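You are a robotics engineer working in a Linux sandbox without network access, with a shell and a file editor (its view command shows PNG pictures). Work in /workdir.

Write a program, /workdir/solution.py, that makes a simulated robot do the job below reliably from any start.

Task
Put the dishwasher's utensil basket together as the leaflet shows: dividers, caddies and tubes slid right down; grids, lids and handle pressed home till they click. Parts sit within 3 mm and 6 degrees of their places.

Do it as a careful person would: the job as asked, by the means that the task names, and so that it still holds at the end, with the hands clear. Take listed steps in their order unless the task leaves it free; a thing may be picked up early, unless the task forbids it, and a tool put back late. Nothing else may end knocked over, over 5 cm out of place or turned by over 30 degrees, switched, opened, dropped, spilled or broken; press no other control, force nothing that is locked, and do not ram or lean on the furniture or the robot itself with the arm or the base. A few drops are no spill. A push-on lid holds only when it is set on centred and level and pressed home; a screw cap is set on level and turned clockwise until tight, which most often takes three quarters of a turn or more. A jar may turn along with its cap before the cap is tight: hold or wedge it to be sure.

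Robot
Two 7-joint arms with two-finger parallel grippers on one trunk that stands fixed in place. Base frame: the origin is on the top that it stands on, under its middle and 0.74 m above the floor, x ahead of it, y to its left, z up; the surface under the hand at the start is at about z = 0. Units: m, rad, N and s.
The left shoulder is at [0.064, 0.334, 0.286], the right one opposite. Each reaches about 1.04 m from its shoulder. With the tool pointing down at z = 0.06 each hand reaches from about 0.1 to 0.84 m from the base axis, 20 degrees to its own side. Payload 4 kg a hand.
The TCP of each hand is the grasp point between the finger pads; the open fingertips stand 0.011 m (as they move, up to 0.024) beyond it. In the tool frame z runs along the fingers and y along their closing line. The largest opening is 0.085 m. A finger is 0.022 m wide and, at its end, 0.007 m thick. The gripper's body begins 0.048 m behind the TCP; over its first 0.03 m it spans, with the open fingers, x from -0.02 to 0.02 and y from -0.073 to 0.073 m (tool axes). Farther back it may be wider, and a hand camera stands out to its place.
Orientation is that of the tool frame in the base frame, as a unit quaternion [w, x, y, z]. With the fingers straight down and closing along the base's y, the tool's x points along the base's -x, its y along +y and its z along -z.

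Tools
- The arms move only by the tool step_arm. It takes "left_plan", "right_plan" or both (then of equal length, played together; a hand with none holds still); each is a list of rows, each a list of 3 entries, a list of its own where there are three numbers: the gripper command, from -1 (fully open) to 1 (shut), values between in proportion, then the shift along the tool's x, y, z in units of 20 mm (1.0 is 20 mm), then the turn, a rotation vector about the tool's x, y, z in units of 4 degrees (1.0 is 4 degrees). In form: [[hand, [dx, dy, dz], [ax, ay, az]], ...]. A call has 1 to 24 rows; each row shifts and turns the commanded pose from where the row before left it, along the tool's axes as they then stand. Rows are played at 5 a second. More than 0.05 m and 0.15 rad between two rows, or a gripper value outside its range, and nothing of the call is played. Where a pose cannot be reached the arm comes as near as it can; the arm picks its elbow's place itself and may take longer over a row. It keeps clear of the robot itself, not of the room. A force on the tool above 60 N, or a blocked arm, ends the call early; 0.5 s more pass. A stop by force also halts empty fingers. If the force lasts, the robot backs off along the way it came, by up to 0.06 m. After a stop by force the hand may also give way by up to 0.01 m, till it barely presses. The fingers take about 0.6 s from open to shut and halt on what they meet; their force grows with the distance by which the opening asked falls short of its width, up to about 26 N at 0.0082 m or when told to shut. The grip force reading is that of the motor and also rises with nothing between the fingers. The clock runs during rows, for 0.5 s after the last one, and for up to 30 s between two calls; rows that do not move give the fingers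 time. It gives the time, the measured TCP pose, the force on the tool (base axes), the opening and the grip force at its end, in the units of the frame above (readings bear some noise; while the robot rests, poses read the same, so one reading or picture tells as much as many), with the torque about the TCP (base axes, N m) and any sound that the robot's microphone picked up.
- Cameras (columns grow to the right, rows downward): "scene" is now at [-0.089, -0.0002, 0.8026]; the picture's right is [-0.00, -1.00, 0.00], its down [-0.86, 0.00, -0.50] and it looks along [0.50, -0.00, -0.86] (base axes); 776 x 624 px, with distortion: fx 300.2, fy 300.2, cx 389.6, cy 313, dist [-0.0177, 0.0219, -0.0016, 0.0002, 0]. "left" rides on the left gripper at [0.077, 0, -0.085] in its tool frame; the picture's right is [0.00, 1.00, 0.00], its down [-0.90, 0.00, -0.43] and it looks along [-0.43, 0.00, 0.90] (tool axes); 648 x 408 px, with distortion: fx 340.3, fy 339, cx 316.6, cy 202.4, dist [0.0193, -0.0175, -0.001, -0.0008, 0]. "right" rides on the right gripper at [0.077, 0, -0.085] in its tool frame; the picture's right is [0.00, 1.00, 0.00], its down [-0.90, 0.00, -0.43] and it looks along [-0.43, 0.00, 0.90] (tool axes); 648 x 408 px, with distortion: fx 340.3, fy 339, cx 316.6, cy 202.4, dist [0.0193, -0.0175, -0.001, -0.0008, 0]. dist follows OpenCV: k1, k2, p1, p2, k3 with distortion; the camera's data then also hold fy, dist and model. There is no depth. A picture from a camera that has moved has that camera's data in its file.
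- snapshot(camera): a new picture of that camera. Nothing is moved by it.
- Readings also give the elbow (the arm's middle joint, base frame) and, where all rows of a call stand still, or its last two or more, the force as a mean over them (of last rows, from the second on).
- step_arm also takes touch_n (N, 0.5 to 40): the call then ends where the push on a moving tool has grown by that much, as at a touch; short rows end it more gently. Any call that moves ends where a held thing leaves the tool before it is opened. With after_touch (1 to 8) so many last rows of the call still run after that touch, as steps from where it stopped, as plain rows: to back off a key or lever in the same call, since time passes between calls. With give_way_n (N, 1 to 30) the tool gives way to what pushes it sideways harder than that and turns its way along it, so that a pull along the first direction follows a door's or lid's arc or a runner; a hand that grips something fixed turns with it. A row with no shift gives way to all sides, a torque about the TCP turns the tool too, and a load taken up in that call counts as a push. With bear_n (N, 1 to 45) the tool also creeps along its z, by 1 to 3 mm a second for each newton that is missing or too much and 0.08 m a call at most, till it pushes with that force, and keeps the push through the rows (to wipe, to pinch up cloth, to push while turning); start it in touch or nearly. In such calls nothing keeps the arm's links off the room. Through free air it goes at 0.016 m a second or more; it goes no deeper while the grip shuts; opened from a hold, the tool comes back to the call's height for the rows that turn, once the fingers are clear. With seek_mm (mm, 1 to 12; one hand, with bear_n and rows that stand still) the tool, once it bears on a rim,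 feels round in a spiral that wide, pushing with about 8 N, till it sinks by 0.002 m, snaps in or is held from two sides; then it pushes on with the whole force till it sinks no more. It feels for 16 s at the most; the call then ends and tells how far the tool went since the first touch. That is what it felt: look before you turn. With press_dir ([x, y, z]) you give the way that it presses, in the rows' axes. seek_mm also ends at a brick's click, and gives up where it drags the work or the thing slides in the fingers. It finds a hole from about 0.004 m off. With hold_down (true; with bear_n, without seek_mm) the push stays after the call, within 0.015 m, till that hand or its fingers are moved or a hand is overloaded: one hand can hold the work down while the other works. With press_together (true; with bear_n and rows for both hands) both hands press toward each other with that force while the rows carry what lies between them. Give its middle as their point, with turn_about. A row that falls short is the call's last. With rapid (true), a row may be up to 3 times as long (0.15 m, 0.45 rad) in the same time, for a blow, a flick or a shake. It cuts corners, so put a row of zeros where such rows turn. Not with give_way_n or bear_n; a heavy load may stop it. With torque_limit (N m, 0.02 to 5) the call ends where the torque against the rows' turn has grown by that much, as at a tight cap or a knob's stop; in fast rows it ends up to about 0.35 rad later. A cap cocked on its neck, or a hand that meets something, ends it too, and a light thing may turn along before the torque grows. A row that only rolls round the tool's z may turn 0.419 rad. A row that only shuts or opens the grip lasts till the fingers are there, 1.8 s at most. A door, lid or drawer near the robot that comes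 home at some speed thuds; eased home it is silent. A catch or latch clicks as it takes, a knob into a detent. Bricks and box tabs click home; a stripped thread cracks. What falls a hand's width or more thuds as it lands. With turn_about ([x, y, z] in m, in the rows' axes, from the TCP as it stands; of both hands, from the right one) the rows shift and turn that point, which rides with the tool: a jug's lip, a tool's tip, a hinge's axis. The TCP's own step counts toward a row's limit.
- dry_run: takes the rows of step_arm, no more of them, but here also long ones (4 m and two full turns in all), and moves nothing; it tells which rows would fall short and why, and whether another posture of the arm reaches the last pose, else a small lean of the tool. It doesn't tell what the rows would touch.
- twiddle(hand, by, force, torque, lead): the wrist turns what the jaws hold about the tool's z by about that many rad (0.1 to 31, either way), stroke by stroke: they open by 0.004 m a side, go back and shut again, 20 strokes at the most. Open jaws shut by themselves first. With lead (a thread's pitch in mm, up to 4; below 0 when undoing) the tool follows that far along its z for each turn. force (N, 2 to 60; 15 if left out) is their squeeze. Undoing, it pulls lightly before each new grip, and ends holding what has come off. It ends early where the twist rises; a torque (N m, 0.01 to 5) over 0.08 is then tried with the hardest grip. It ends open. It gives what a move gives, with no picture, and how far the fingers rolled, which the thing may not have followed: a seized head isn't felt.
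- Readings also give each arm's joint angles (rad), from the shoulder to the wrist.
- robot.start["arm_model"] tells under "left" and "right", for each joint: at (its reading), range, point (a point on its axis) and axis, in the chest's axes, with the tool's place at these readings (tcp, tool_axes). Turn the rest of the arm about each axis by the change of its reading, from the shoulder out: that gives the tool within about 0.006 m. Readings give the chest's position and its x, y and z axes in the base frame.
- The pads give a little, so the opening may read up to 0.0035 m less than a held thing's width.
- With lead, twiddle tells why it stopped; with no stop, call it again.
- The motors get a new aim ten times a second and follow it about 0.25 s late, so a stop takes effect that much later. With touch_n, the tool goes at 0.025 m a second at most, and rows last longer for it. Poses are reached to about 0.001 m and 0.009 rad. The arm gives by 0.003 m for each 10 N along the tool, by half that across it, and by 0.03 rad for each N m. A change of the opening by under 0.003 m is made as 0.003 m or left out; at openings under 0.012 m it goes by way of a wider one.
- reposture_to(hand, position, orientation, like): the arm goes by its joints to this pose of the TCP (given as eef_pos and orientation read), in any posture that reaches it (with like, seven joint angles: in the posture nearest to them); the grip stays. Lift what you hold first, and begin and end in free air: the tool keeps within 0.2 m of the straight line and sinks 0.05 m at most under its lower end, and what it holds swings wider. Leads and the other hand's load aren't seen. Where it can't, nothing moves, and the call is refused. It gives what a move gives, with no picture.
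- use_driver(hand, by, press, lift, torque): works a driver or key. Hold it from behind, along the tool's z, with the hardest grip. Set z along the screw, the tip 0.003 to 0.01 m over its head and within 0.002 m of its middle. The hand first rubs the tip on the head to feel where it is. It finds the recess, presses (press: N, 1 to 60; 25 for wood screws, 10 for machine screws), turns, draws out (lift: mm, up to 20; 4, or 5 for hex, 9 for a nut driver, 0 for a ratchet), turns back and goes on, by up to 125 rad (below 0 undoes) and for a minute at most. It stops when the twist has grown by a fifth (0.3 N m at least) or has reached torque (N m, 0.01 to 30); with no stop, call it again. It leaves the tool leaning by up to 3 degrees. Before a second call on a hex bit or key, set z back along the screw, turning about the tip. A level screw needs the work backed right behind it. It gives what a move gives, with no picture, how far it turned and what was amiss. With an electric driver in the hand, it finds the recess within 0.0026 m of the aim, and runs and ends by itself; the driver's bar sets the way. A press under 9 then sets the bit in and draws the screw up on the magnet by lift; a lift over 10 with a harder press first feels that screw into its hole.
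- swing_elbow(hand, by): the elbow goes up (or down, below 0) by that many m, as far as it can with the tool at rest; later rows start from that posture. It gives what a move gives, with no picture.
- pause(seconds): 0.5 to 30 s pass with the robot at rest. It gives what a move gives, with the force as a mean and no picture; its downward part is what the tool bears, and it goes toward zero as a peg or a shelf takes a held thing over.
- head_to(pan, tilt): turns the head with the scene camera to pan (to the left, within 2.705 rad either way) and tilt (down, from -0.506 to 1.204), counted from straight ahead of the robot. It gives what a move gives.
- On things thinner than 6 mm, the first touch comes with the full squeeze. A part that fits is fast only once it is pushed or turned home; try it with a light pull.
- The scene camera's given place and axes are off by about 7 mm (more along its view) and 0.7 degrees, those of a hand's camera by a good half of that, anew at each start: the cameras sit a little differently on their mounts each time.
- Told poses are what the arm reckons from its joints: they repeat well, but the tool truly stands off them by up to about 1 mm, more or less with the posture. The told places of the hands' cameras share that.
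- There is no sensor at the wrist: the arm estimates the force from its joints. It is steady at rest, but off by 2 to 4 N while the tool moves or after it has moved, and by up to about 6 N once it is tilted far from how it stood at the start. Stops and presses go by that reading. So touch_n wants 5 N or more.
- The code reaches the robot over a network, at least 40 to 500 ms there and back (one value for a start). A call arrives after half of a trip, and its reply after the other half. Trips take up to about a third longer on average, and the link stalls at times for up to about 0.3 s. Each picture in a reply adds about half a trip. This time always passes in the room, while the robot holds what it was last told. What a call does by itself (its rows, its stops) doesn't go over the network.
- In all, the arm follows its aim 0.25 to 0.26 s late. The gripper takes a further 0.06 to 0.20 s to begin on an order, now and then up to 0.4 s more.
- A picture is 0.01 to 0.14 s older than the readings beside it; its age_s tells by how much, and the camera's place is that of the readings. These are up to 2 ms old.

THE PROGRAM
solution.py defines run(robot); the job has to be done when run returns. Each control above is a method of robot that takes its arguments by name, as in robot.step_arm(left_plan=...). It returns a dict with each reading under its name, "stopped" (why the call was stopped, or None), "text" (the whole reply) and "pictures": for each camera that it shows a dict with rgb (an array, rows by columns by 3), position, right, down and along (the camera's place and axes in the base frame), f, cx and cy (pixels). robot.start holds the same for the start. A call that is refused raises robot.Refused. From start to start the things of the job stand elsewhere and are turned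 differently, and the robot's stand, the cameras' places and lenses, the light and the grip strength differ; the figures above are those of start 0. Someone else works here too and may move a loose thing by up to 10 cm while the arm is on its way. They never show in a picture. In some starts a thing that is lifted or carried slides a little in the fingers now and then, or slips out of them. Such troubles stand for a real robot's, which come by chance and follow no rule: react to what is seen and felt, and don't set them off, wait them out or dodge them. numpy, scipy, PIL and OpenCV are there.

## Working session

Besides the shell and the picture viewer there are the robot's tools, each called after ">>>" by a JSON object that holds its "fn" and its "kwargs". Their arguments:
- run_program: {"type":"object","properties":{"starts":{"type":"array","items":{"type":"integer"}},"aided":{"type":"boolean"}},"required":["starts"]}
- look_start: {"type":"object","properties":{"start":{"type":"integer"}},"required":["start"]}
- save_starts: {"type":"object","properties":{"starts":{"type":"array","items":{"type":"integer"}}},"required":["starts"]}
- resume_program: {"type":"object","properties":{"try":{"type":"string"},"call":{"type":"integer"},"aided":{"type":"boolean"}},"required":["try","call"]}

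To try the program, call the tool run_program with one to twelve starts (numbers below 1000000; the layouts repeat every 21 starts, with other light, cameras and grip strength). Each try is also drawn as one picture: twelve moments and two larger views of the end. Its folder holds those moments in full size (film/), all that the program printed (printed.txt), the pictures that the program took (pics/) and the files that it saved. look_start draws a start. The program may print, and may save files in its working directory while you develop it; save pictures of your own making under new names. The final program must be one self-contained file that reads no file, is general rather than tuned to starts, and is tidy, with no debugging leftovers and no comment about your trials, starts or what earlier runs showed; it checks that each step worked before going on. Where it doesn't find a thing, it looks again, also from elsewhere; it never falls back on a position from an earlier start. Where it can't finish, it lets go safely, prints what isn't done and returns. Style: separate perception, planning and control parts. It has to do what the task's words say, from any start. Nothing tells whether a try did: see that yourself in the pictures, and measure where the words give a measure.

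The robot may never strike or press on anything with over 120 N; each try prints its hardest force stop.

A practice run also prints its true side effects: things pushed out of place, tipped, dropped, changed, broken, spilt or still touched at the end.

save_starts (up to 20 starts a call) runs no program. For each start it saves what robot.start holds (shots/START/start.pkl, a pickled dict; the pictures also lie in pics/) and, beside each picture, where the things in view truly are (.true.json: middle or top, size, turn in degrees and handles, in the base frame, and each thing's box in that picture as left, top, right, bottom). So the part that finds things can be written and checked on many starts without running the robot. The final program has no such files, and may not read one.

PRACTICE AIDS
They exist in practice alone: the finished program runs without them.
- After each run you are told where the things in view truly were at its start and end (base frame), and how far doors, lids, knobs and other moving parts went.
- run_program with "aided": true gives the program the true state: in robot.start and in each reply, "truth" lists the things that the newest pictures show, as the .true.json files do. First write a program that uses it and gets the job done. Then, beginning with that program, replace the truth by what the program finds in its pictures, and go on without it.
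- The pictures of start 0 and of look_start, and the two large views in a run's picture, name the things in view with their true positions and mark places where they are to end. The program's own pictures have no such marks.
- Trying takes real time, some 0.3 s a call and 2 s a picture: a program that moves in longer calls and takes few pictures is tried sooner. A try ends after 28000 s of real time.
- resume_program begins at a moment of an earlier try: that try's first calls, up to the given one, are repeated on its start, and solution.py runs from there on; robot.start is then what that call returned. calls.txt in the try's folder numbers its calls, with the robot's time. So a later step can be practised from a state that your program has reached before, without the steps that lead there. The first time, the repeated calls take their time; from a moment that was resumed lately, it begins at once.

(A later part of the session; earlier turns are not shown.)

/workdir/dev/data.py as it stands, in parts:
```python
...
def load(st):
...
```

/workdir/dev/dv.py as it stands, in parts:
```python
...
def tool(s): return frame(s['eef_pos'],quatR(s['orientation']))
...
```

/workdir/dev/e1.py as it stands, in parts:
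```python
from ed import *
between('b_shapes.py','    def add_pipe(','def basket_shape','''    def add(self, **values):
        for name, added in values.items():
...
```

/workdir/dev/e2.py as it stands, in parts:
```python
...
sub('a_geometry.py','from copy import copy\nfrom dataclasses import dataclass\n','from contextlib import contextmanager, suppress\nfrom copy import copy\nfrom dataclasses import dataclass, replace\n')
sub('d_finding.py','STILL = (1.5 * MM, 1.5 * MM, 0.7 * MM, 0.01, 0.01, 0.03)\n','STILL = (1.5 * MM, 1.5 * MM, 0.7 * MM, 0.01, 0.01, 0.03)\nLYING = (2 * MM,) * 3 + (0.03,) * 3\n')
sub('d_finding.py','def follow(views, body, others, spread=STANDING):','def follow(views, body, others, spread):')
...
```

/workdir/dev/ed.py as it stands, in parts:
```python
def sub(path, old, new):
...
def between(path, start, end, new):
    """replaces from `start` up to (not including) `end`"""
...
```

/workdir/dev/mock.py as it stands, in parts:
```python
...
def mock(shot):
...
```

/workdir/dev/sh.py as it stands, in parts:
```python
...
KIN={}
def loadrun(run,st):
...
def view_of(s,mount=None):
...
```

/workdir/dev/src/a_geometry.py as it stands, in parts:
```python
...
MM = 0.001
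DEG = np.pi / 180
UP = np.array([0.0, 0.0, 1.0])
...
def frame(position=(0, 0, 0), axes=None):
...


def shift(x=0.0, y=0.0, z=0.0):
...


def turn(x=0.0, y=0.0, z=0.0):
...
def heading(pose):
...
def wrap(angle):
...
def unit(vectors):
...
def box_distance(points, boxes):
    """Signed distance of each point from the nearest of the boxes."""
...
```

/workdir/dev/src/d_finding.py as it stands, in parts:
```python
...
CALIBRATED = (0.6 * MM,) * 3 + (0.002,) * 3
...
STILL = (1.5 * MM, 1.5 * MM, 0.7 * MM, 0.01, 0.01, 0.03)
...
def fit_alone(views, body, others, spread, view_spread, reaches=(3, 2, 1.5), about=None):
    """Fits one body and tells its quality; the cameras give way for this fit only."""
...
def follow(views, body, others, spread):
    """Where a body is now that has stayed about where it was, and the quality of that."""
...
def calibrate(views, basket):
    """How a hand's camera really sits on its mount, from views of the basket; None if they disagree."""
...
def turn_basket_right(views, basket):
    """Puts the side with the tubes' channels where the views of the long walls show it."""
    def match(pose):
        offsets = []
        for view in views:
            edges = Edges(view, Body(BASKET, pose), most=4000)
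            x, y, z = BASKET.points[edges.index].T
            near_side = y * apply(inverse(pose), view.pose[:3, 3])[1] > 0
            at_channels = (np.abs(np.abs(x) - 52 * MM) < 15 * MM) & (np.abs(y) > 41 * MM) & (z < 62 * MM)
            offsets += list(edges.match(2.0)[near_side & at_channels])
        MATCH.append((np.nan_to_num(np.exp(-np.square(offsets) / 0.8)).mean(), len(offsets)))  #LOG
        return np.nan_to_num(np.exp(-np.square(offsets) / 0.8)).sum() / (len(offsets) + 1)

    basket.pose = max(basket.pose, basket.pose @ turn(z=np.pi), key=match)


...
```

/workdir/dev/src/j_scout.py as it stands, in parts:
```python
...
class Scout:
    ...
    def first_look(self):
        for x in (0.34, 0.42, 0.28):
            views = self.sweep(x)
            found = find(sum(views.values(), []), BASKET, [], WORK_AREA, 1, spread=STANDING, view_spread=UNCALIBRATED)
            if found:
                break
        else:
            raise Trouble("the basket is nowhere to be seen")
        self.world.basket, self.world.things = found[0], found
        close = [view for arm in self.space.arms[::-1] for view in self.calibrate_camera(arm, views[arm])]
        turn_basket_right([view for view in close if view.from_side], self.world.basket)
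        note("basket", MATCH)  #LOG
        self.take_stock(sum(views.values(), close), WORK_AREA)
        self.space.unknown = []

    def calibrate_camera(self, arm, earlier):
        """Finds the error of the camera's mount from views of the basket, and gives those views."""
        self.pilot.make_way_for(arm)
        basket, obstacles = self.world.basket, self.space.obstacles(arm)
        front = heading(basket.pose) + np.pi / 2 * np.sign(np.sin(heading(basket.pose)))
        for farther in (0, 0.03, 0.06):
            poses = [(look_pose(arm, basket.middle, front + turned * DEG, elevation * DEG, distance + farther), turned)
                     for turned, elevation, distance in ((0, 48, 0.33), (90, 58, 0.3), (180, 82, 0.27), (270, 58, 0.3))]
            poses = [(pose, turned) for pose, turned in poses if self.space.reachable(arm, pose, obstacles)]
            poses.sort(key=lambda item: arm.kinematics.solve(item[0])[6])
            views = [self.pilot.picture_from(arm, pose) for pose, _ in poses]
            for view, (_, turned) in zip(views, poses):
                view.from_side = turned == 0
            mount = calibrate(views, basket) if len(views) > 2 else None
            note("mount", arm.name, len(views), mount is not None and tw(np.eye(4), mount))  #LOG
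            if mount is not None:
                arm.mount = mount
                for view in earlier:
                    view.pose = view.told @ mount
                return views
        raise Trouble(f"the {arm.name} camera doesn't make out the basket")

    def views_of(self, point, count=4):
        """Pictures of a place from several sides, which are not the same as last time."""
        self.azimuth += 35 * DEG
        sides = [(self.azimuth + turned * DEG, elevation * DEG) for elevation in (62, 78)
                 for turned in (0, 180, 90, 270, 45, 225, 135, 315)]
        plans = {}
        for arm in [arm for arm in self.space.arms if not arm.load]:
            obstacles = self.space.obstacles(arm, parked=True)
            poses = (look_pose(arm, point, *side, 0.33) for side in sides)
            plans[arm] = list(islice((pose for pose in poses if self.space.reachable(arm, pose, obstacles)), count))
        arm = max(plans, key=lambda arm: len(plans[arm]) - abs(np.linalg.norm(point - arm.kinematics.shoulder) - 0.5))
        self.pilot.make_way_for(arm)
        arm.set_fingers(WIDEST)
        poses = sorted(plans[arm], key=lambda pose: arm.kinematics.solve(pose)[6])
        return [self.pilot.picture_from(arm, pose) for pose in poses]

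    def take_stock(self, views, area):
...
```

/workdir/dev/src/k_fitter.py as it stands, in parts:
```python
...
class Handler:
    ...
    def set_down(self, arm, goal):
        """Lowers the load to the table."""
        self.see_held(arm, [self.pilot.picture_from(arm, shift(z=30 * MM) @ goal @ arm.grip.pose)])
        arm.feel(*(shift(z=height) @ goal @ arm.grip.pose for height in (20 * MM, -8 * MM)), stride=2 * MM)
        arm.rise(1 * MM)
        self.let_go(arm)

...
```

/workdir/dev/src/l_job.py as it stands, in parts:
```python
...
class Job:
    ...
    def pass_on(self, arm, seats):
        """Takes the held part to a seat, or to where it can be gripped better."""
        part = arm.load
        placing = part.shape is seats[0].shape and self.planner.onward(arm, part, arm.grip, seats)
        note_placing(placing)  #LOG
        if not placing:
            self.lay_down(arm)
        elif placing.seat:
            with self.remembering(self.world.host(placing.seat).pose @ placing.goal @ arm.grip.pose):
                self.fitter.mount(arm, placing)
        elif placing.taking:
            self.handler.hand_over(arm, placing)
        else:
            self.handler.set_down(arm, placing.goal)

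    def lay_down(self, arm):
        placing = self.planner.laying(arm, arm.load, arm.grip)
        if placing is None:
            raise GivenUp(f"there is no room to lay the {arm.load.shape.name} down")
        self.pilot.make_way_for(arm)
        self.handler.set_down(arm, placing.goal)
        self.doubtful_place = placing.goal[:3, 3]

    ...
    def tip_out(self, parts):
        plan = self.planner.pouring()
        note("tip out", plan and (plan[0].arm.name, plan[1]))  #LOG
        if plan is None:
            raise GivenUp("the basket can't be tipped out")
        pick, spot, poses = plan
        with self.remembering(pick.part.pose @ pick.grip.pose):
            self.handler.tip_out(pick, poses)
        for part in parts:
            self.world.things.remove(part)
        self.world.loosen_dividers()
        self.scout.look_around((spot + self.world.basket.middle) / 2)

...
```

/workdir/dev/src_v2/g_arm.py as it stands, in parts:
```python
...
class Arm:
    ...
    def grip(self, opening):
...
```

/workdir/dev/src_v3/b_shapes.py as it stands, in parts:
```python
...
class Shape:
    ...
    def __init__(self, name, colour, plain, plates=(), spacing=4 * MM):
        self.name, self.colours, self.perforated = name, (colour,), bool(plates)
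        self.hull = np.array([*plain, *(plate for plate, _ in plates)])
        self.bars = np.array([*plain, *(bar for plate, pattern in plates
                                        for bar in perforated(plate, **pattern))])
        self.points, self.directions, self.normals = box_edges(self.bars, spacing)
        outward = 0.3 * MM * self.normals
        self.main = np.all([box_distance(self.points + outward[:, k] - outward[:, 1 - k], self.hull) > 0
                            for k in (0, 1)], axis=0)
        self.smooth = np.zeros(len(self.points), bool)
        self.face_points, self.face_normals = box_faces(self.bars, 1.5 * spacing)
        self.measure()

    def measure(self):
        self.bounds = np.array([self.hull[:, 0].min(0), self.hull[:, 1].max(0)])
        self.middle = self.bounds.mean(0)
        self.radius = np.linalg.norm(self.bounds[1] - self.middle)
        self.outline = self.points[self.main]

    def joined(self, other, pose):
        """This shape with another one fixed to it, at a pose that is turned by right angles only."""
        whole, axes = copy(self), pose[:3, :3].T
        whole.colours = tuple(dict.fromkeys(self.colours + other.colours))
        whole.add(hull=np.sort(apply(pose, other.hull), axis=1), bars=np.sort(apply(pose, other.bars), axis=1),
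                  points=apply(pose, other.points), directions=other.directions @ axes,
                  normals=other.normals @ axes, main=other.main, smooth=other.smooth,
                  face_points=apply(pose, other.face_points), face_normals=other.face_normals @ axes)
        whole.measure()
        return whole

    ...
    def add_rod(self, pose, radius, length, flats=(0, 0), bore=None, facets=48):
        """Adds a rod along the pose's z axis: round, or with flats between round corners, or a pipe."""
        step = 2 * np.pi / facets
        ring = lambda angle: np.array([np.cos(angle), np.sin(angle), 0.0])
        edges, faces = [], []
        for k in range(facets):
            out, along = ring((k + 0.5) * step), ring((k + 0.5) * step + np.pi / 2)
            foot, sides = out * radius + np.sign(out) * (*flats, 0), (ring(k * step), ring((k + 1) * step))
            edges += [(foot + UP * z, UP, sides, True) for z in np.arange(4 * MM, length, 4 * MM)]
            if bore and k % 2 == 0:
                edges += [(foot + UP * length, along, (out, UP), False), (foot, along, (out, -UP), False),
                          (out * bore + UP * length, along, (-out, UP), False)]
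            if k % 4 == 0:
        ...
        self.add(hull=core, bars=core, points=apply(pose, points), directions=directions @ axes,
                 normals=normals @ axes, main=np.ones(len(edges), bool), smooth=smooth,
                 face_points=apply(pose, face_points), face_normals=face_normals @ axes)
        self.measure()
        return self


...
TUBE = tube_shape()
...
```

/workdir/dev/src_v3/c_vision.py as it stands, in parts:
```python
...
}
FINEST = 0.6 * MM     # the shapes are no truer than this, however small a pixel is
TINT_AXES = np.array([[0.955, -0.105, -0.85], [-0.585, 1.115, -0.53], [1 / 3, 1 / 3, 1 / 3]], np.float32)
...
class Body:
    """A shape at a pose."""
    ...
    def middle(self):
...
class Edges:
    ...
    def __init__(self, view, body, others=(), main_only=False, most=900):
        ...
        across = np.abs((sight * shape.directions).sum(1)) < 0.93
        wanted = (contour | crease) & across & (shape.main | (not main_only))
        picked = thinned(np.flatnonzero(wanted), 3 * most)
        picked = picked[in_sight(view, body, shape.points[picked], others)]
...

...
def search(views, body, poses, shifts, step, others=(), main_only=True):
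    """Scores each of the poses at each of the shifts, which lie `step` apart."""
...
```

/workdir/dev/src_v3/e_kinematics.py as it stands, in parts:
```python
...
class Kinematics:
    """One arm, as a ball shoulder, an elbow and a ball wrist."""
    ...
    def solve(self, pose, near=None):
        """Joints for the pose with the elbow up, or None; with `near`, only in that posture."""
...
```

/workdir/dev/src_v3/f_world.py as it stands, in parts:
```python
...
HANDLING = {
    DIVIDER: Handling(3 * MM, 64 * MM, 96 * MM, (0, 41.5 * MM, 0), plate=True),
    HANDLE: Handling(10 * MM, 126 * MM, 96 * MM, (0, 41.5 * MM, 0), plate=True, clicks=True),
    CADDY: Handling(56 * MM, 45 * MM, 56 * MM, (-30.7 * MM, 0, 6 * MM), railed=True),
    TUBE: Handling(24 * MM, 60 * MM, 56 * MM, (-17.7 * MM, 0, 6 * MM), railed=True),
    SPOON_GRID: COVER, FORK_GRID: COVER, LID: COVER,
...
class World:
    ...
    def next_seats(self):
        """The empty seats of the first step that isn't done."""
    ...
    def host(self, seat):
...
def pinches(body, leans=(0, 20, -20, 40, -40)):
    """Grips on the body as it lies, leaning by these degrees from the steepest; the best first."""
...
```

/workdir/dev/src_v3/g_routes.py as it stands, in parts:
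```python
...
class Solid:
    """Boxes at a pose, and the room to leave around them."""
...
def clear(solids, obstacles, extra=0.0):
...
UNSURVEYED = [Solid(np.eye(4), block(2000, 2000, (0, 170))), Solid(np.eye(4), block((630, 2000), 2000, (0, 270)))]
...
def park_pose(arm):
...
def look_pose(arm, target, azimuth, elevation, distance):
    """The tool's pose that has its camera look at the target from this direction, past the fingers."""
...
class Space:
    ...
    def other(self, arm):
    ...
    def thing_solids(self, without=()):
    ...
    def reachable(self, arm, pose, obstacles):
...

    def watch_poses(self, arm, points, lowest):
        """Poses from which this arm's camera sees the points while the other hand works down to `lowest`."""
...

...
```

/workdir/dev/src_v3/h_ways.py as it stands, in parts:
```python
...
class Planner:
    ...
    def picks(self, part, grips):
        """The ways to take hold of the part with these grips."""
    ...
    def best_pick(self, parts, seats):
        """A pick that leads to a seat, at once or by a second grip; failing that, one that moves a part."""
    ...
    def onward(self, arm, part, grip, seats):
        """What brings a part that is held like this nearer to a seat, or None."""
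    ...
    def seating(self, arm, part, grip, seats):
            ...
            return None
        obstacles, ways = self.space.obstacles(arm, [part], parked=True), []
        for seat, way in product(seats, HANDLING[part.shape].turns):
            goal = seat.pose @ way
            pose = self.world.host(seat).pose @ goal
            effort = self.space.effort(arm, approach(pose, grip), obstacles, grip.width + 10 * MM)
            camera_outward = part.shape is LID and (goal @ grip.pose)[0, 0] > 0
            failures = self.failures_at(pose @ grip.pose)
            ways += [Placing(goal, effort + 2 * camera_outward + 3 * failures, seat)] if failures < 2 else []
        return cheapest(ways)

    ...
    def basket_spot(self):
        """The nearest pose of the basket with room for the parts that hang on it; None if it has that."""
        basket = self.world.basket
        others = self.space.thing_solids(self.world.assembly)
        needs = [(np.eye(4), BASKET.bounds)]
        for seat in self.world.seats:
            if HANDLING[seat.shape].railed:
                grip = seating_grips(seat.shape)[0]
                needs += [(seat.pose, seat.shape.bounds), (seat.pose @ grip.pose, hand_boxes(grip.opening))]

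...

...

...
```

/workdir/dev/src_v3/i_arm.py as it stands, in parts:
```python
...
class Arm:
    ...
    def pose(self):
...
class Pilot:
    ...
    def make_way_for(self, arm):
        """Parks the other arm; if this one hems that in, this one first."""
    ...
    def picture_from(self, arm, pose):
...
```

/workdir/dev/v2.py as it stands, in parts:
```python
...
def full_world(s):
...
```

```bash
cd /workdir/dev; cat ed.py mock.py v2.py sh.py sm.sh lg.sh; ./lg.sh 017 9 | tail -12; ./lg.sh 017 2 | tail -30
```

```text
def sub(path, old, new):
    path='/workdir/dev/src/'+path if '/' not in path else path
    s=open(path).read()
    assert s.count(old)==1, (path, s.count(old), old)
    open(path,'w').write(s.replace(old,new))
def between(path, start, end, new):
    """replaces from `start` up to (not including) `end`"""
    path='/workdir/dev/src/'+path if '/' not in path else path
    s=open(path).read()
    assert s.count(start)==1, (path, s.count(start), start)
    i=s.index(start); j=s.index(end,i+1) if end else len(s)
    open(path,'w').write(s[:i]+new+s[j:])
from sh import *
class MockArm:
    def __init__(s,name,shot):
        s.name=name; s.kinematics=KIN[name]; s.joints=np.array(shot['joints'][name]); s.opening=shot['openings'][name]; s.load=None; s.grip=None
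        s.pose=s.aim=s.kinematics.forward(s.joints)[0]
        s.camera=frame((0.077,0,-0.085),squared_up(np.column_stack([[0,1,0],[-0.9,0,-0.43],[-0.43,0,0.9]])))
    @property
    def held(s): return inverse(s.grip.pose)
def mock(shot):
    w=World(); w.things=world_of(shot); w.basket=w.things[0]
    sp=Space(w,[MockArm(n,shot) for n in ('left','right')]); sp.unknown=[]
    return w,sp,Planner(w,sp)
def why(sp,arm,poses,opening,without):
    obs=sp.obstacles(arm,without,parked=True); j=None
    for n,pose in enumerate(poses):
        j=arm.kinematics.solve(pose,j)
        if j is None: return f'no ik at {n}'
        for i,s in enumerate(arm_solids(arm,j,opening)):
            for k,o in enumerate(obs+[base_solid(arm)]*(i>1)):
                if s.meets(o): return f'pose {n} solid {i} obstacle {k}/{len(obs)} at {np.round((o.low+o.high)/2,2)} sep {s.gap(o)*1e3:.1f}'
    return 'ok'
from sh import *
from f_world import *
np.set_printoptions(precision=1)
def full_world(s):
    w=World(); w.things=world_of(s); w.basket=w.things[0]
    for seat,f in zip(w.seats,s['seats']):
        if f:
            if HANDLING[seat.shape].railed:
                seat.part=min([b for b in w.things if b.shape.name==seat.shape.name],key=lambda b:np.linalg.norm(b.pose[:3,3]-(w.basket.pose@seat.pose)[:3,3]))
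            else:
                p=Body(seat.shape,w.host(seat).pose@seat.pose); w.things.append(p); w.fill(seat,p)
    return w
if __name__=='__main__':
  sh=loadrun(15,int(sys.argv[1])); last=-10
  for k in range(17,len(sh)-1):
    a,b=sh[k],sh[k+1]
    if a['load'] and b['cam']!=a['cam'] and k>last+6:
        last=k
        w=full_world(a); vs=[view_of(a),view_of(b)]; before=[v.pose for v in vs]; p0=w.basket.pose
        ag=[agreement([v],w.basket,w.things)[0] for v in vs]
        fit(vs,{w.basket:Play(p0,STANDING)},w.things[1:],[(0.1*MM,)*3+(0.0003,)*3,(2*MM,)*3+(0.006,)*3],reaches=(3,3,2,1.5))
        m=w.basket.middle
        e=apply(vs[1].pose@inverse(before[1]),m)-m
        print(k,a['load'],a['cam'],np.round(ag,2).tolist(),np.round([agreement([v],w.basket,w.things)[0] for v in vs],2).tolist(),'basket',tw(p0,w.basket.pose),'cam',tw(np.eye(4),inverse(before[1])@vs[1].pose),'at basket',e/MM)
"""helpers for the run shots"""
from dv import *
from h_ways import *
import glob
BYNAME={s.name:s for s in (BASKET,DIVIDER,HANDLE,CADDY,TUBE,SPOON_GRID,FORK_GRID,LID,TRAY,LEAFLET)}
KIN={}
def loadrun(run,st):
    d=pickle.load(open(f'/workdir/runs/{run:03d}_start{st}/shots.pkl','rb'))
    for k in ('left','right'): KIN[k]=Kinematics(d['model'][k],shift(z=0.2857))
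    return d['shots']
def view_of(s,mount=None):
    s=dict(s); s['rgb']=cv2.imdecode(s['rgb'],1)
    v=View(s,s['mount'] if mount is None else mount); v.tool=s['tool']; v.blinds.append((s['tool'],finger_boxes(s['opening'])))
    for k,q in s['joints'].items():
        v.blinds+=KIN[k].links(np.array(q))+[(frame(KIN[k].shoulder*(1,1,0)),block(46,46,(0,335))[None])]
        if k!=s['cam']: v.blinds.append((KIN[k].forward(np.array(q))[0],hand_boxes(s['openings'][k])))
    return v
def world_of(s): return [Body(BYNAME[n],p.copy()) for n,p in s['world']]
def save(ims,name='/tmp/o.png',cols=2):
    h=max(i.shape[0] for i in ims); w=max(i.shape[1] for i in ims)
    rows=-(-len(ims)//cols); out=np.zeros((rows*h,min(cols,len(ims))*w,3),np.uint8)
    for k,i in enumerate(ims): out[k//cols*h:k//cols*h+i.shape[0],k%cols*w:k%cols*w+i.shape[1]]=i
    Image.fromarray(out).save(name)
if __name__=='__main__':
    sh=loadrun(int(sys.argv[1]),int(sys.argv[2])); ims=[]
    for k in eval(sys.argv[3]):
        im=np.ascontiguousarray(cv2.imdecode(sh[k]['rgb'],1)[::-1,::-1]); cv2.putText(im,f"p{k} {sh[k]['cam']} {sh[k]['t']:.0f}s",(5,20),0,0.6,(255,0,0),2); ims.append(im)
    save(ims,cols=int(sys.argv[4]) if len(sys.argv)>4 else 2)
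#!/bin/bash
# sm.sh run starts... : one line per part
r=$1; shift
for s in "$@"; do echo "##### $s"; python3 /workdir/dev/sm.py $r $s; done
#!/bin/bash
# lg.sh run start : compact log
sed -e 's/  */ /g' -e 's/\[ /[/g' -e 's/ \]/]/g' -e 's/\.\([] ]\)/\1/g' -e 's/-0\([] ]\)/0\1/g' /workdir/runs/$1_start$2/log.txt | grep -v "stopped step_arm stopped in row.*touch" | cut -c1-${3:-230}
 93.5 c36 p11 mount right 2 False
 104.5 c42 p13 mount right 2 False
 115.6 c48 p15 mount right 2 False
 115.6 c48 p15 route right 2
 122.5 c50 p15 cpu 5
1354.4 c692 p167 TROUBLE the right arm finds no way to its goal
1354.4 c692 p167 -> STOPOVER [0.24 0.03 0] 0 0.0
1354.4 c692 p167 route right None
1354.4 c692 p167 TROUBLE the right arm finds no way to its goal
1354.4 c692 p167 -> STOPOVER [0.24 0.03 0] 0 0.0
1354.4 c692 p167 route right None
1354.4 c692 p167 TROUBLE the right arm finds no way to its goal
1354.4 c692 p167 -> STOPOVER [0.24 0.03 0] 0 0.0
1354.4 c692 p167 route right None
1354.4 c692 p167 TROUBLE the right arm finds no way to its goal
1354.4 c692 p167 -> STOPOVER [0.24 0.03 0] 0 0.0
1354.4 c692 p167 route right None
1354.4 c692 p167 TROUBLE the right arm finds no way to its goal
1354.4 c692 p167 -> STOPOVER [0.24 0.03 0] 0 0.0
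1354.4 c692 p167 route right None
1354.4 c692 p167 TROUBLE the right arm finds no way to its goal
1354.4 c692 p167 -> STOPOVER [0.24 0.03 0] 0 0.0
1354.4 c692 p167 route right None
1354.4 c692 p167 TROUBLE the right arm finds no way to its goal
1354.4 c692 p167 -> STOPOVER [0.24 0.03 0] 0 0.0
1354.4 c692 p167 route right None
1354.4 c692 p167 TROUBLE the right arm finds no way to its goal
1354.4 c692 p167 -> STOPOVER [0.24 0.03 0] 0 0.0
1354.4 c692 p167 route right None
1354.4 c692 p167 TROUBLE the right arm finds no way to its goal
1354.4 c692 p167 -> STOPOVER [0.24 0.03 0] 0 0.0
1354.4 c692 p167 route right None
1354.4 c692 p167 TROUBLE the right arm finds no way to its goal
1396.4 c702 p168 route right 2
1404.1 c704 p168 cpu 142
```

```bash
cd /workdir/dev; cat dv.py | head -40; ls ../shots/0 ../shots/0/pics; python3 -c "
import json,glob
f=glob.glob('/workdir/shots/0/pics/*scene*.true.json')[0]
d=json.load(open(f)); print(d if not isinstance(d,list) else d[:2])" | cut -c1-900; ls *.py
```

```text
import sys,pickle,time; sys.path.insert(0,'/workdir/dev/src')
from d_finding import *
from PIL import Image
from meas import sheet, rect
np.set_printoptions(suppress=True,linewidth=160,precision=2)
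def quatR(q): return Rotation.from_quat([q[1],q[2],q[3],q[0]]).as_matrix()
def tool(s): return frame(s['eef_pos'],quatR(s['orientation']))
def blinds0(s): return [(tool(s),finger_boxes(s['opening']))]
def draw(view,bodies,others=(),sc=3,crop=True,main_only=False,reach=2):
    im=cv2.resize(view.rgb,None,fx=sc,fy=sc,interpolation=cv2.INTER_CUBIC); allp=[]
    for b in bodies:
        e=Edges(view,b,[*others,*bodies],main_only,most=3000); o=e.match(reach); allp.append(e.pixels)
        for p,n,d in zip(e.pixels,e.across,o):
            t=n[::-1]*(1,-1)*0.8
            col=(0,0,255) if np.isnan(d) else (0,255,0) if abs(d)<0.6 else (255,0,0)
            cv2.line(im,tuple(np.round(((p-t+.5)*sc-.5)*16).astype(int)),tuple(np.round(((p+t+.5)*sc-.5)*16).astype(int)),col,1,cv2.LINE_AA,4)
    allp=np.concatenate(allp) if allp else []
    if crop and len(allp):
        lo=np.maximum((allp.min(0)-12)*sc,0).astype(int); hi=((allp.max(0)+12)*sc).astype(int); im=im[lo[1]:hi[1],lo[0]:hi[0]]
    return np.ascontiguousarray(im[::-1,::-1])
def tw(a,b): 
    t=twist_between(a,b); return np.r_[t[:3]/MM,t[3:]/DEG]
../shots/0:
pics
start.pkl

../shots/0/pics:
000_left.json
000_left.png
000_left.true.json
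000_right.json
000_right.png
000_right.true.json
000_scene.json
000_scene.png
000_scene.true.json
{'time_s': 0.0, 'things': [{'name': 'utensil basket', 'centre': [0.424, 0.058, 0.05], 'size': [0.218, 0.097, 0.1], 'yaw': -107.0, 'tilt': 0, 'foot_top_z': [0.0, 0.1], 'box': [329, 261, 405, 319]}, {'name': 'basket divider', 'centre': [0.413, 0.401, 0.052], 'size': [0.003, 0.083, 0.096], 'yaw': -99.0, 'tilt': 0, 'foot_top_z': [0.004, 0.1], 'box': [242, 273, 266, 313]}, {'name': 'side caddy', 'centre': [0.273, 0.426, 0.039], 'size': [0.057, 0.056, 0.07], 'yaw': -96.0, 'tilt': 0, 'foot_top_z': [0.004, 0.074], 'box': [220, 322, 254, 352]}, {'name': 'chopstick tube', 'centre': [0.456, -0.24, 0.044], 'size': [0.031, 0.024, 0.08], 'yaw': -180.0, 'tilt': 0, 'foot_top_z': [0.004, 0.084], 'box': [456, 275, 470, 296]}, {'name': 'basket divider', 'centre': [0.401, 0.327, 0.052], 'size': [0.003, 0.083, 0.096], 'yaw': -99.0, 'tilt': 0, 'foot_top_z': [0.004, 0.1], 'box': [267, 276, 288, 316]}, {'name':
build.py
cal0.py
cal1.py
cal2.py
col1.py
col2.py
col3.py
col4.py
crop.py
data.py
dims.py
dv.py
e1.py
e2.py
ed.py
f1.py
f2.py
f3.py
lib0.py
meas.py
mock.py
mont.py
ov0.py
sh.py
sm.py
t1.py
t2.py
t3.py
t4.py
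t5.py
t6.py
t7.py
t8.py
t9.py
u1.py
u2.py
u3.py
u4.py
u5.py
u6.py
u7.py
v1.py
v2.py
v3.py
v4.py
w1.py
w2.py
w3.py
```

```bash
cd /workdir/dev; cp -r src src_v3b; python3 - <<'E'
from ed import *
between('j_scout.py','''        basket, obstacles = self.world.basket, self.space.obstacles(arm)
        front =''','''            mount = calibrate(''','''        basket = self.world.basket
        front = heading(basket.pose) + np.pi / 2 * np.sign(np.sin(heading(basket.pose)))
        for farther in (0, 0.03, 0.06):
            poses = [self.space.viewpoint(arm, basket.middle, front + turned * DEG, elevation * DEG, distance + farther)
                     for turned, elevation, distance in ((0, 48, 0.33), (90, 58, 0.3), (180, 82, 0.27), (270, 58, 0.3))]
            views = self.pictures_from(arm, [pose for pose in poses if pose is not None])
''')
sub('j_scout.py','''        poses = sorted(plans[arm], key=lambda pose: arm.kinematics.solve(pose)[6])
        return [self.pilot.picture_from(arm, pose) for pose in poses]
''','''        return self.pictures_from(arm, plans[arm])

    def pictures_from(self, arm, poses):
        return [self.pilot.picture_from(arm, pose) for pose in sorted(poses, key=lambda pose: arm.kinematics.solve(pose)[6])]
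''')
sub('j_scout.py','turn_basket_right([view for view in close if view.from_side], self.world.basket)','turn_basket_right(close, self.world.basket)')
sub('d_finding.py','''    basket.pose = max(basket.pose, basket.pose @ turn(z=np.pi), key=match)''','''    views = [view for view in views if abs(unit(view.pose[:3, 3] - basket.middle) @ basket.pose[:3, 1]) > 0.38]
    basket.pose = max(basket.pose, basket.pose @ turn(z=np.pi), key=match)''')
sub('g_routes.py','''    def watch_poses(self''','''    def viewpoint(self, arm, target, azimuth, elevation, distance):
        """A pose from which the arm's camera sees the target from about this direction, or None."""
        obstacles = self.obstacles(arm)
        changes = sorted(product((0, 15, -15, 30, -30, 45, -45), (0, 10, -10, 20)), key=lambda change: np.hypot(*change))
        poses = (look_pose(arm, target, azimuth + aside * DEG, elevation + higher * DEG, distance) for aside, higher in changes)
        return next((pose for pose in poses if self.reachable(arm, pose, obstacles)), None)

    def watch_poses(self''')
E
cat > x1.py <<'E'
from mock import *
import json
for st in range(20):
    d=pickle.load(open(f'/workdir/shots/{st}/start.pkl','rb'))
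    for k in ('left','right'): KIN[k]=Kinematics(d['arm_model'][k],shift(z=0.2857))
    b=[t for t in json.load(open(f'/workdir/shots/{st}/pics/000_scene.true.json'))['things'] if t['name']=='utensil basket'][0]
    shot=dict(joints={k:d[k+'_joint angles'] for k in KIN},openings={k:0.085 for k in KIN},world=[('basket',shift(*b['centre'][:2])@turn(z=b['yaw']*DEG))])
    w,sp,pl=mock(shot); sp.unknown=UNSURVEYED
    for a in sp.arms: a.joints=a.kinematics.solve(park_pose(a))
    basket=w.basket; front = heading(basket.pose) + np.pi / 2 * np.sign(np.sin(heading(basket.pose)))
    out=[]
    for arm in sp.arms:
        for turned, elevation, distance in ((0, 48, 0.33), (90, 58, 0.3), (180, 82, 0.27), (270, 58, 0.3)):
            p=sp.viewpoint(arm,basket.middle,front+turned*DEG,elevation*DEG,distance)
            if p is None: out.append('--'); continue
            e=(p@arm.camera)[:3,3]-basket.middle
            out.append(f"{wrap(np.arctan2(e[1],e[0])-front)/DEG:.0f}/{np.arcsin(unit(e)[2])/DEG:.0f}"+'*'*int(abs(unit(e)@basket.pose[:3,1])>0.38))
        out.append('|')
    print(st,b['centre'][:2],b['yaw'],*out)
E
python3 x1.py
```

```text
0 [0.424, 0.058] -107.0 0/48* 90/58 -180/82 -90/58 | 0/48* 90/58 -180/82 -90/58 |
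1 [0.448, 0.058] -92.0 0/48* 90/58 -180/82 -90/58 | 0/48* 90/58 -180/82 -90/58 |
2 [0.416, 0.052] 66.0 0/48* 90/58 -180/82 -90/58 | 0/48* 90/58 -180/82 -90/58 |
3 [0.427, 0.164] -79.0 0/48* 90/58 -180/82 -90/58 | 0/48* 90/58 -180/82 -90/68 |
4 [0.428, 0.142] -89.0 0/48* 90/58 -180/82 -90/58 | 0/48* 90/58 -180/82 -90/68 |
5 [0.436, 0.136] -82.0 0/48* 90/58 -180/82 -90/58 | 0/48* 90/58 -180/82 -90/68 |
6 [0.457, 0.126] -88.0 0/48* 90/58 -180/82 -90/58 | 0/48* 90/58 -180/82 -90/68 |
7 [0.445, 0.104] -91.0 0/48* 90/58 -180/82 -90/58 | 0/48* 90/58 -180/82 -90/68 |
8 [0.451, 0.161] -92.0 0/48* 90/58 -180/82 -90/58 | 0/48* 90/58 -180/82 -90/68 |
9 [0.438, 0.193] 87.0 0/48* 90/58 180/82 -90/58 | 0/48* 90/58 180/82 -90/78 |
10 [0.457, 0.091] 93.0 0/48* 90/58 180/82 -90/58 | 0/48* 90/58 180/82 -90/68 |
11 [0.42, 0.09] -103.0 0/48* 90/58 -180/82 -90/58 | 0/58* 90/58 -180/82 -90/58 |
12 [0.425, 0.169] 108.0 0/48* 90/58 180/82 -90/58 | 0/48* 90/58 180/82 -90/68 |
13 [0.431, 0.157] -85.0 0/48* 90/58 -180/82 -90/58 | 0/48* 90/58 -180/82 -90/68 |
14 [0.437, 0.142] -78.0 0/48* 90/58 -180/82 -90/58 | 0/48* 90/58 -180/82 -90/68 |
15 [0.445, 0.146] -89.0 0/48* 90/58 -180/82 -90/58 | 0/48* 90/58 -180/82 -90/68 |
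16 [0.427, 0.082] -96.0 0/48* 90/58 -180/82 -90/58 | 0/48* 90/58 -180/82 -90/58 |
17 [0.433, 0.177] -75.0 0/48* 90/58 -180/82 -90/58 | 0/48* 90/58 -180/82 -90/68 |
18 [0.452, 0.128] -94.0 0/48* 90/58 -180/82 -90/58 | 0/48* 90/58 -180/82 -90/68 |
19 [0.429, 0.133] -84.0 0/48* 90/58 -180/82 -90/58 | 0/48* 90/58 -180/82 -90/68 |
```

```bash
cd /workdir/dev; ./lg.sh 017 2 170 | grep -v "work\|miss\|route\|STOPOVER\|finds no way" | tail -32
```

```text
1164.3 c557 p125 down 22.8 [-1.1 1.1 0]
1165.8 c558 p125 down 22.8 [-1.9 0.8 0.9]
1167.2 c559 p125 down 22.8 [-2.9 0.4 0.6]
1186.7 c575 p131 entry None [-0.5 -0.1 51.5 0 -0.2 0.2]
1189.4 c576 p131 down 22.7 [-0.2 -2.1 -0.7]
1190.8 c577 p131 down 22.7 [-0.7 -2.2 0.1]
1192.2 c578 p131 down 22.7 [-0.6 -1.4 0.5]
1211.7 c594 p137 entry None [-0.5 1.1 51 -0.2 -0.2 -0.5]
1214.5 c595 p137 down 22.5 [0.1 0.7 -0.3]
1216.0 c596 p137 down 22.3 [0.4 0 0.6]
1217.6 c597 p137 down 22.7 [-0.1 -0.2 -0.2]
1237.1 c613 p143 entry None [0.3 0.7 51.2 0.1 0.1 -0.1]
1240.0 c614 p143 down 22.8 [-0.1 0.5 -1.4]
1241.3 c615 p143 down 22.6 [-1.1 1 -1.1]
1242.9 c616 p143 down 22.8 [-1.3 -0.1 -1.1]
1262.5 c632 p149 entry None [-1.3 0.2 50.3 0.1 0 0.4]
1265.4 c633 p149 down 22.4 [-0.6 0.2 -1.5]
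1266.8 c634 p149 down 22.6 [-0.1 0.4 -0.8]
1268.3 c635 p149 down 22.6 [-0.2 0.9 -0.3]
1293.2 c656 p157 short right step_arm [0.8 -0.7 4 -0.1 0.3 -0.1] [0.67 0.84 -0.16 1.13 0.11 1.18 1.95] 
1293.2 c656 p157 entry None [0.6 -2 54.8 0.3 0.1 0.2]
1294.6 c657 p157 down 54.6 [-0.3 2.9 -1]
1313.1 c673 p163 entry None [-0.9 1.4 50.5 0 0.1 0.6]
1315.8 c674 p163 down 22.6 [-1.1 -0.3 0.4]
1317.2 c675 p163 down 22.6 [-0.5 -0.2 -0.5]
1318.7 c676 p163 down 22.6 [0.2 0.1 0]
1321.2 c677 p163 TROUBLE the tube doesn't go in
1354.4 c692 p167 follow basket 0.69 [0.3 0.6 0.3 0 0 0.3] truth[0.4, -0.3, 9.2, -0.1] tilt 0
1354.4 c692 p167 recheck tube 0.72 [3.7 0.8 -0.4 0.7 4.6 -0.8]
1354.4 c692 p167 recheck handle 0.77 [0.8 0 -0.2 -0.1 -0.1 -0.1]
1354.4 c692 p167 world basket(420,57,59|67) leaflet(618,85,134|-0) caddy(365,-63,44|-113) caddy(468,180,44|66) tube(274,-602,266|129) tray(363,364,5|89) handle(423,286,81
1404.1 c704 p168 cpu 142
```

```bash
cd /workdir/dev; ./lg.sh 017 2 400 | grep -v "work\|miss\|route\|STOPOVER\|finds no way\|entry\|down " | tail -16; grep -n " p167 world" ../runs/017_start2/log.txt | cut -c1-600
```

```text
1076.7 c509 p112 recheck handle 0.79 [0.4 -0.2 0.2 0.4 0.1 -0.5]
1076.7 c509 p112 recheck tray 0.7 [-0.5 0 -0.5 0.2 -0.3 -0.4]
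1076.7 c509 p112 tumbled tube 0.57 0.75 [0.493 0.044 0.012] 91 truth[0.4, -1.0, 0.1, 0.2] tilt 90
1076.7 c509 p112 world basket(416,55,59|66) leaflet(618,85,134|-0) caddy(358,-63,44|-114) caddy(466,177,44|65) tube(457,-271,43|-179) tray(363,364,5|89) handle(422,285,81|-91) tube(493,44,12|-7)
1076.7 c509 p112 == tube right from [0.457 -0.271 0.043] seat lean 0 cost 0.0
1096.2 c515 p113 see tube 0.71 [-0.4 0.1 -0.2 -0.1 -0.3 -1.2] truth[-0.1, -0.6, -1.0, 0.3] tilt 0
1102.4 c518 p113 gripped 0.0229 [0 0.2 -0.1 0.2 -0.1 0.2]
1103.8 c519 p113 -> seat [0.052 -0.065 0] -90 0.0
1116.5 c522 p113 watcher [0.54 0.21 0.22]
1293.2 c656 p157 short right step_arm [0.8 -0.7 4 -0.1 0.3 -0.1] [0.67 0.84 -0.16 1.13 0.11 1.18 1.95] 
1321.2 c677 p163 TROUBLE the tube doesn't go in
1354.4 c692 p167 follow basket 0.69 [0.3 0.6 0.3 0 0 0.3] truth[0.4, -0.3, 9.2, -0.1] tilt 0
1354.4 c692 p167 recheck tube 0.72 [3.7 0.8 -0.4 0.7 4.6 -0.8]
1354.4 c692 p167 recheck handle 0.77 [0.8 0 -0.2 -0.1 -0.1 -0.1]
1354.4 c692 p167 world basket(420,57,59|67) leaflet(618,85,134|-0) caddy(365,-63,44|-113) caddy(468,180,44|66) tube(274,-602,266|129) tray(363,364,5|89) handle(423,286,81|-91) tube(497,45,12|-8)
1404.1 c704 p168 cpu 142
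255:1354.4 c692 p167 world basket(420,57,59|67) leaflet(618,85,134|-0) caddy(365,-63,44|-113) caddy(468,180,44|66) tube(274,-602,266|129) tray(363,364,5|89) handle(423,286,81|-91) tube(497,45,12|-8)
```

```bash
cd /workdir/dev; python3 - <<'E'
from ed import *
sub('h_ways.py','''        obstacles, ways = self.space.obstacles(arm, [part], parked=True), []
        for seat, way in product(seats, HANDLING[part.shape].turns):
            goal = seat.pose @ way
            pose = self.world.host(seat).pose @ goal
            effort =''','''        obstacles, ways = self.space.obstacles(arm, [part], parked=True), []
        loose = self.space.thing_solids([part, *self.world.assembly])
        for seat, way in product(seats, HANDLING[part.shape].turns):
            goal = seat.pose @ way
            pose = self.world.host(seat).pose @ goal
            if not clear([Solid(pose, part.shape.bounds + [0 * UP, UP])], loose, -4 * MM):
                continue
            effort =''')
sub('h_ways.py','''        for part in parts:
            grips = [grip for grip in pinches''','''        for part in sorted(parts, key=is_upright):
            grips = [grip for grip in pinches''')
sub('k_fitter.py','''        """Lowers the load to the table."""
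''','''        """Lowers the load to the table."""
        self.pilot.make_way_for(arm)
''')
sub('l_job.py','''        self.pilot.make_way_for(arm)
        self.handler.set_down(arm, placing.goal)
        self.doubtful''','''        self.handler.set_down(arm, placing.goal)
        self.doubtful''')
E
cat > x2.py <<'E'
from mock import *
from v2 import full_world
sh=loadrun(17,2); s=sh[113]
w,sp,pl=mock(s); w2=full_world(s); w.__dict__.update(w2.__dict__)
parts=w.loose(TUBE); seats=w.next_seats()
t=time.time(); p=pl.best_pick(parts,seats); print(p.arm.name,p.part.middle,p.grip.seating,p.cost,time.time()-t)
lying=parts[1]; print(lying.pose)
gs=pinches(lying); print(len(gs)); ps=list(pl.picks(lying,gs)); print(len(ps),[(q.arm.name,round(q.grip.width*1e3),round(q.cost,1)) for q in ps[:20]])
t=time.time(); p=pl.best_pick([lying],seats); print(p.arm.name,p.part.middle,p.grip.seating,p.cost,time.time()-t, pl.onward(p.arm,p.part,p.grip,seats))
E
python3 x2.py
```

```text
right [ 0.5 -0.3  0. ] True 0.0 0.0567629337310791
[[ 1.  -0.2 -0.1  0.5]
 [-0.1  0.  -1.   0.1]
 [ 0.2  1.  -0.   0. ]
 [ 0.   0.   0.   1. ]]
162
10 [('left', 80, np.float64(2.9)), ('right', 80, np.float64(3.4)), ('left', 80, np.float64(2.9)), ('right', 80, np.float64(3.4)), ('left', 80, np.float64(2.9)), ('right', 80, np.float64(3.4)), ('left', 80, np.float64(2.9)), ('right', 80, np.float64(3.4)), ('left', 80, np.float64(2.9)), ('right', 80, np.float64(3.4))]
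left [0.5 0.  0. ] False 2.9063791007246342 0.7232711315155029 None
```

```bash
cd /workdir/dev; grep -h "see divider\|see handle" ../runs/015_*/log.txt ../runs/017_*/log.txt | awk '{print $5,$6}' | sort | awk '{a[$1]=a[$1]" "$2} END{for(k in a)print k,a[k]}'; grep -n "see divider" ../runs/017_start5/log.txt | cut -c1-140 | head -20
```

```text
divider  0.48 0.52 0.53 0.65 0.66 0.68 0.7 0.7 0.71 0.72 0.72 0.82 0.84 0.85 0.88 0.88 0.89 0.9
handle  0.66 0.67 0.68 0.7 0.73
11: 239.3 c74 p19 see divider 0.52 [ 0.2  0.2  0.1  0.3 -0.1  0.2] truth[0.7, 0.6, 0.5, -0.2] tilt 0
12: 257.1 c78 p20 see divider 0.68 [-0.5 -0.5  0.6  0.2 -0.  -0. ] truth[0.2, 0.0, 1.1, -0.4] tilt 0
28: 355.4 c122 p31 see divider 0.48 [-0.3 -0.6  0.  -0.5  0.3  0.9] truth[0.6, 0.2, 1.0, -0.0] tilt 0
29: 361.8 c126 p32 see divider 0.53 [-0.3 -0.1  0.1 -0.5  0.4  0.7] truth[0.7, 0.7, 1.1, -0.2] tilt 0
39: 417.1 c144 p37 see divider 0.72 [ 0.1 -0.  -0.1 -0.5  0.1 -0.9] truth[0.5, 1.0, 1.1, -1.0] tilt 0
```

```bash
cd /workdir/dev; python3 - <<'E'
from ed import *
sub('b_shapes.py','''        self.main = np.all([box_distance(self.points + outward[:, k] - outward[:, 1 - k], self.hull) > 0
                            for k in (0, 1)], axis=0)
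''','''        self.outer = np.column_stack([box_distance(self.points + outward[:, k] - outward[:, 1 - k], self.hull) > 0
                                      for k in (0, 1)])
''')
sub('b_shapes.py','''        self.outline = self.points[self.main]
''','''        self.main = self.outer.all(1)       # edges of the hull, as against those of the holes
        self.outline = self.points[self.main]
''')
sub('b_shapes.py','main=other.main, smooth','outer=other.outer, smooth')
sub('b_shapes.py','main=np.ones(len(edges), bool), smooth','outer=np.ones((len(edges), 2), bool), smooth')
sub('c_vision.py','''        wanted = (contour | crease) & across & (shape.main | (not main_only))
''','''        open_holes = ((np.abs(facing) * shape.outer).max(1) > GRAZING[0]) & (not main_only)
        wanted = (contour | crease) & across & (shape.main | open_holes)
''')
sub('c_vision.py','''FINEST =''','''GRAZING = [0.0]
FINEST =''')
E
cat > x3.py <<'E'
from sh import *
from v2 import full_world
import re
for run,st in [(17,5),(17,1),(17,2),(15,3),(15,4),(15,6),(15,8)]:
    sh=loadrun(run,st)
    for l in open(f'/workdir/runs/{run:03d}_start{st}/log.txt'):
        m=re.search(r' p(\d+) see (divider|handle|fork grid|caddy lid|caddy) ([\d.]+)',l)
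        if not m: continue
        s=sh[int(m[1])]; w=full_world(s); v=view_of(s); tool=s['tool']
        b=min([b for b in w.things if b.shape.name==m[2]],key=lambda b:np.linalg.norm(b.middle[:2]-tool[:2,3]))
        others=[o for o in w.things if o is not b]; out=[]
        for g in (0,0.12,0.2,0.3):
            GRAZING[0]=g
            seen,merit=follow([v],b,others,STILL)
            wrong=[fit_alone([v],Body(b.shape,frame(d)@seen.pose),others,STILL,CALIBRATED) for d in ((0.02,0,0),(0,0.02,0),(-0.014,-0.014,0))]
            out.append(f"{merit:.2f}/{max(wrong):.2f}")
        print(run,st,m[1],m[2],m[3],*out)
E
python3 x3.py 2>&1 | sort -k4,5 | awk '{print}' | head -90
```

```text
17 5 106 caddy 0.69 0.69/0.32 0.68/0.32 0.68/0.29 0.68/0.30
17 5 108 caddy 0.69 0.69/0.38 0.72/0.31 0.72/0.32 0.72/0.35
17 5 97 caddy 0.72 0.72/0.34 0.73/0.38 0.74/0.37 0.74/0.39
15 6 81 caddy 0.74 0.74/0.28 0.75/0.29 0.75/0.29 0.74/0.30
17 2 70 caddy 0.74 0.74/0.25 0.75/0.23 0.76/0.24 0.77/0.26
17 1 91 caddy 0.76 0.76/0.34 0.78/0.30 0.79/0.29 0.78/0.32
15 6 72 caddy 0.77 0.77/0.31 0.78/0.27 0.78/0.26 0.78/0.26
15 3 73 caddy 0.78 0.78/0.31 0.81/0.31 0.85/0.31 0.85/0.34
15 3 84 caddy 0.78 0.78/0.31 0.79/0.30 0.80/0.29 0.82/0.32
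15 6 83 caddy 0.78 0.78/0.32 0.78/0.32 0.81/0.34 0.81/0.36
15 3 82 caddy 0.79 0.79/0.31 0.82/0.35 0.83/0.36 0.82/0.36
15 4 77 caddy 0.79 0.79/0.24 0.80/0.24 0.80/0.23 0.80/0.25
15 8 84 caddy 0.79 0.79/0.37 0.78/0.38 0.78/0.37 0.78/0.39
17 1 82 caddy 0.79 0.79/0.22 0.80/0.22 0.79/0.25 0.79/0.26
15 8 75 caddy 0.8 0.80/0.43 0.81/0.43 0.82/0.44 0.82/0.44
17 2 79 caddy 0.8 0.80/0.30 0.81/0.31 0.84/0.31 0.84/0.31
15 4 86 caddy 0.81 0.81/0.43 0.81/0.43 0.81/0.43 0.80/0.42
17 1 93 caddy 0.81 0.81/0.37 0.82/0.36 0.83/0.33 0.83/0.34
15 8 86 caddy 0.82 0.82/0.41 0.82/0.42 0.83/0.42 0.83/0.42
15 4 88 caddy 0.83 0.83/0.37 0.83/0.38 0.84/0.38 0.84/0.40
15 8 87 caddy 0.83 0.81/0.43 0.82/0.43 0.83/0.43 0.83/0.43
15 3 102 caddy lid 0.72 0.72/0.36 0.72/0.37 0.72/0.37 0.72/0.37
15 3 93 caddy lid 0.68 0.68/0.38 0.68/0.38 0.68/0.38 0.68/0.38
15 4 106 caddy lid 0.71 0.71/0.37 0.72/0.36 0.72/0.36 0.72/0.36
15 4 97 caddy lid 0.66 0.66/0.42 0.66/0.42 0.66/0.42 0.66/0.42
15 6 101 caddy lid 0.74 0.74/0.32 0.74/0.32 0.74/0.32 0.74/0.32
15 6 92 caddy lid 0.7 0.70/0.25 0.71/0.25 0.71/0.26 0.71/0.26
15 8 176 caddy lid 0.68 0.68/0.37 0.68/0.37 0.68/0.37 0.68/0.37
15 8 96 caddy lid 0.69 0.69/0.48 0.70/0.48 0.70/0.48 0.70/0.48
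17 1 102 caddy lid 0.69 0.69/0.38 0.69/0.37 0.69/0.37 0.69/0.37
17 1 109 caddy lid 0.71 0.71/0.41 0.71/0.40 0.71/0.40 0.71/0.40
17 2 88 caddy lid 0.74 0.74/0.28 0.73/0.29 0.73/0.29 0.73/0.29
17 2 97 caddy lid 0.57 0.57/0.18 0.57/0.19 0.57/0.19 0.57/0.19
17 5 119 caddy lid 0.66 0.66/0.35 0.66/0.35 0.66/0.35 0.66/0.35
17 5 128 caddy lid 0.69 0.69/0.27 0.68/0.28 0.68/0.28 0.68/0.28
17 5 31 divider 0.48 0.48/0.42 0.60/0.47 0.60/0.47 0.60/0.47
17 5 19 divider 0.52 0.52/0.66 0.67/0.54 0.67/0.54 0.67/0.54
17 5 32 divider 0.53 0.53/0.44 0.53/0.44 0.53/0.44 0.53/0.44
15 6 27 divider 0.65 0.65/0.76 0.65/0.66 0.65/0.66 0.65/0.66
15 8 17 divider 0.66 0.66/0.63 0.66/0.63 0.66/0.63 0.66/0.63
17 5 20 divider 0.68 0.67/0.52 0.67/0.52 0.67/0.52 0.68/0.45
15 3 19 divider 0.7 0.70/0.61 0.70/0.61 0.70/0.61 0.70/0.61
17 1 35 divider 0.7 0.70/0.71 0.67/0.54 0.67/0.54 0.67/0.54
17 1 18 divider 0.71 0.71/0.64 0.71/0.64 0.71/0.64 0.71/0.64
15 3 28 divider 0.72 0.72/0.60 0.72/0.60 0.72/0.60 0.72/0.60
17 5 37 divider 0.72 0.72/0.34 0.63/0.51 0.63/0.51 0.63/0.51
15 6 17 divider 0.82 0.82/0.78 0.65/0.55 0.65/0.55 0.65/0.55
15 4 30 divider 0.84 0.84/0.80 0.75/0.61 0.75/0.61 0.75/0.61
15 6 18 divider 0.85 0.83/0.77 0.68/0.55 0.68/0.55 0.68/0.55
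17 2 18 divider 0.88 0.88/0.82 0.79/0.71 0.79/0.71 0.79/0.71
17 2 27 divider 0.88 0.88/0.81 0.79/0.73 0.79/0.73 0.79/0.73
15 4 17 divider 0.89 0.89/0.82 0.80/0.72 0.80/0.72 0.80/0.72
15 8 26 divider 0.9 0.90/0.84 0.82/0.67 0.82/0.67 0.82/0.67
15 3 55 fork grid 0.65 0.65/0.43 0.65/0.44 0.65/0.44 0.65/0.44
15 3 64 fork grid 0.7 0.70/0.46 0.70/0.46 0.70/0.46 0.70/0.46
15 4 57 fork grid 0.69 0.69/0.42 0.69/0.42 0.69/0.42 0.69/0.42
15 4 68 fork grid 0.84 0.84/0.29 0.84/0.26 0.84/0.26 0.84/0.26
15 6 54 fork grid 0.7 0.70/0.45 0.70/0.47 0.70/0.47 0.70/0.47
15 6 63 fork grid 0.66 0.66/0.39 0.66/0.38 0.66/0.38 0.66/0.38
15 8 55 fork grid 0.67 0.67/0.52 0.67/0.50 0.67/0.50 0.67/0.50
15 8 64 fork grid 0.66 0.66/0.50 0.66/0.49 0.66/0.49 0.66/0.49
17 1 64 fork grid 0.64 0.64/0.44 0.64/0.44 0.64/0.44 0.64/0.44
17 1 71 fork grid 0.7 0.70/0.45 0.70/0.45 0.70/0.45 0.70/0.45
17 2 54 fork grid 0.86 0.86/0.22 0.86/0.22 0.86/0.22 0.86/0.22
17 2 61 fork grid 0.64 0.64/0.38 0.64/0.38 0.64/0.38 0.64/0.38
17 5 73 fork grid 0.65 0.65/0.49 0.65/0.49 0.65/0.49 0.65/0.49
17 5 82 fork grid 0.74 0.74/0.35 0.74/0.34 0.74/0.35 0.74/0.35
15 8 210 handle 0.66 0.66/0.57 0.66/0.53 0.66/0.53 0.66/0.53
17 1 138 handle 0.67 0.67/0.51 0.67/0.54 0.67/0.54 0.67/0.54
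15 4 144 handle 0.68 0.68/0.57 0.71/0.59 0.71/0.59 0.71/0.59
15 3 131 handle 0.7 0.70/0.41 0.70/0.45 0.70/0.45 0.70/0.45
15 6 132 handle 0.73 0.73/0.43 0.70/0.43 0.70/0.43 0.70/0.43
```

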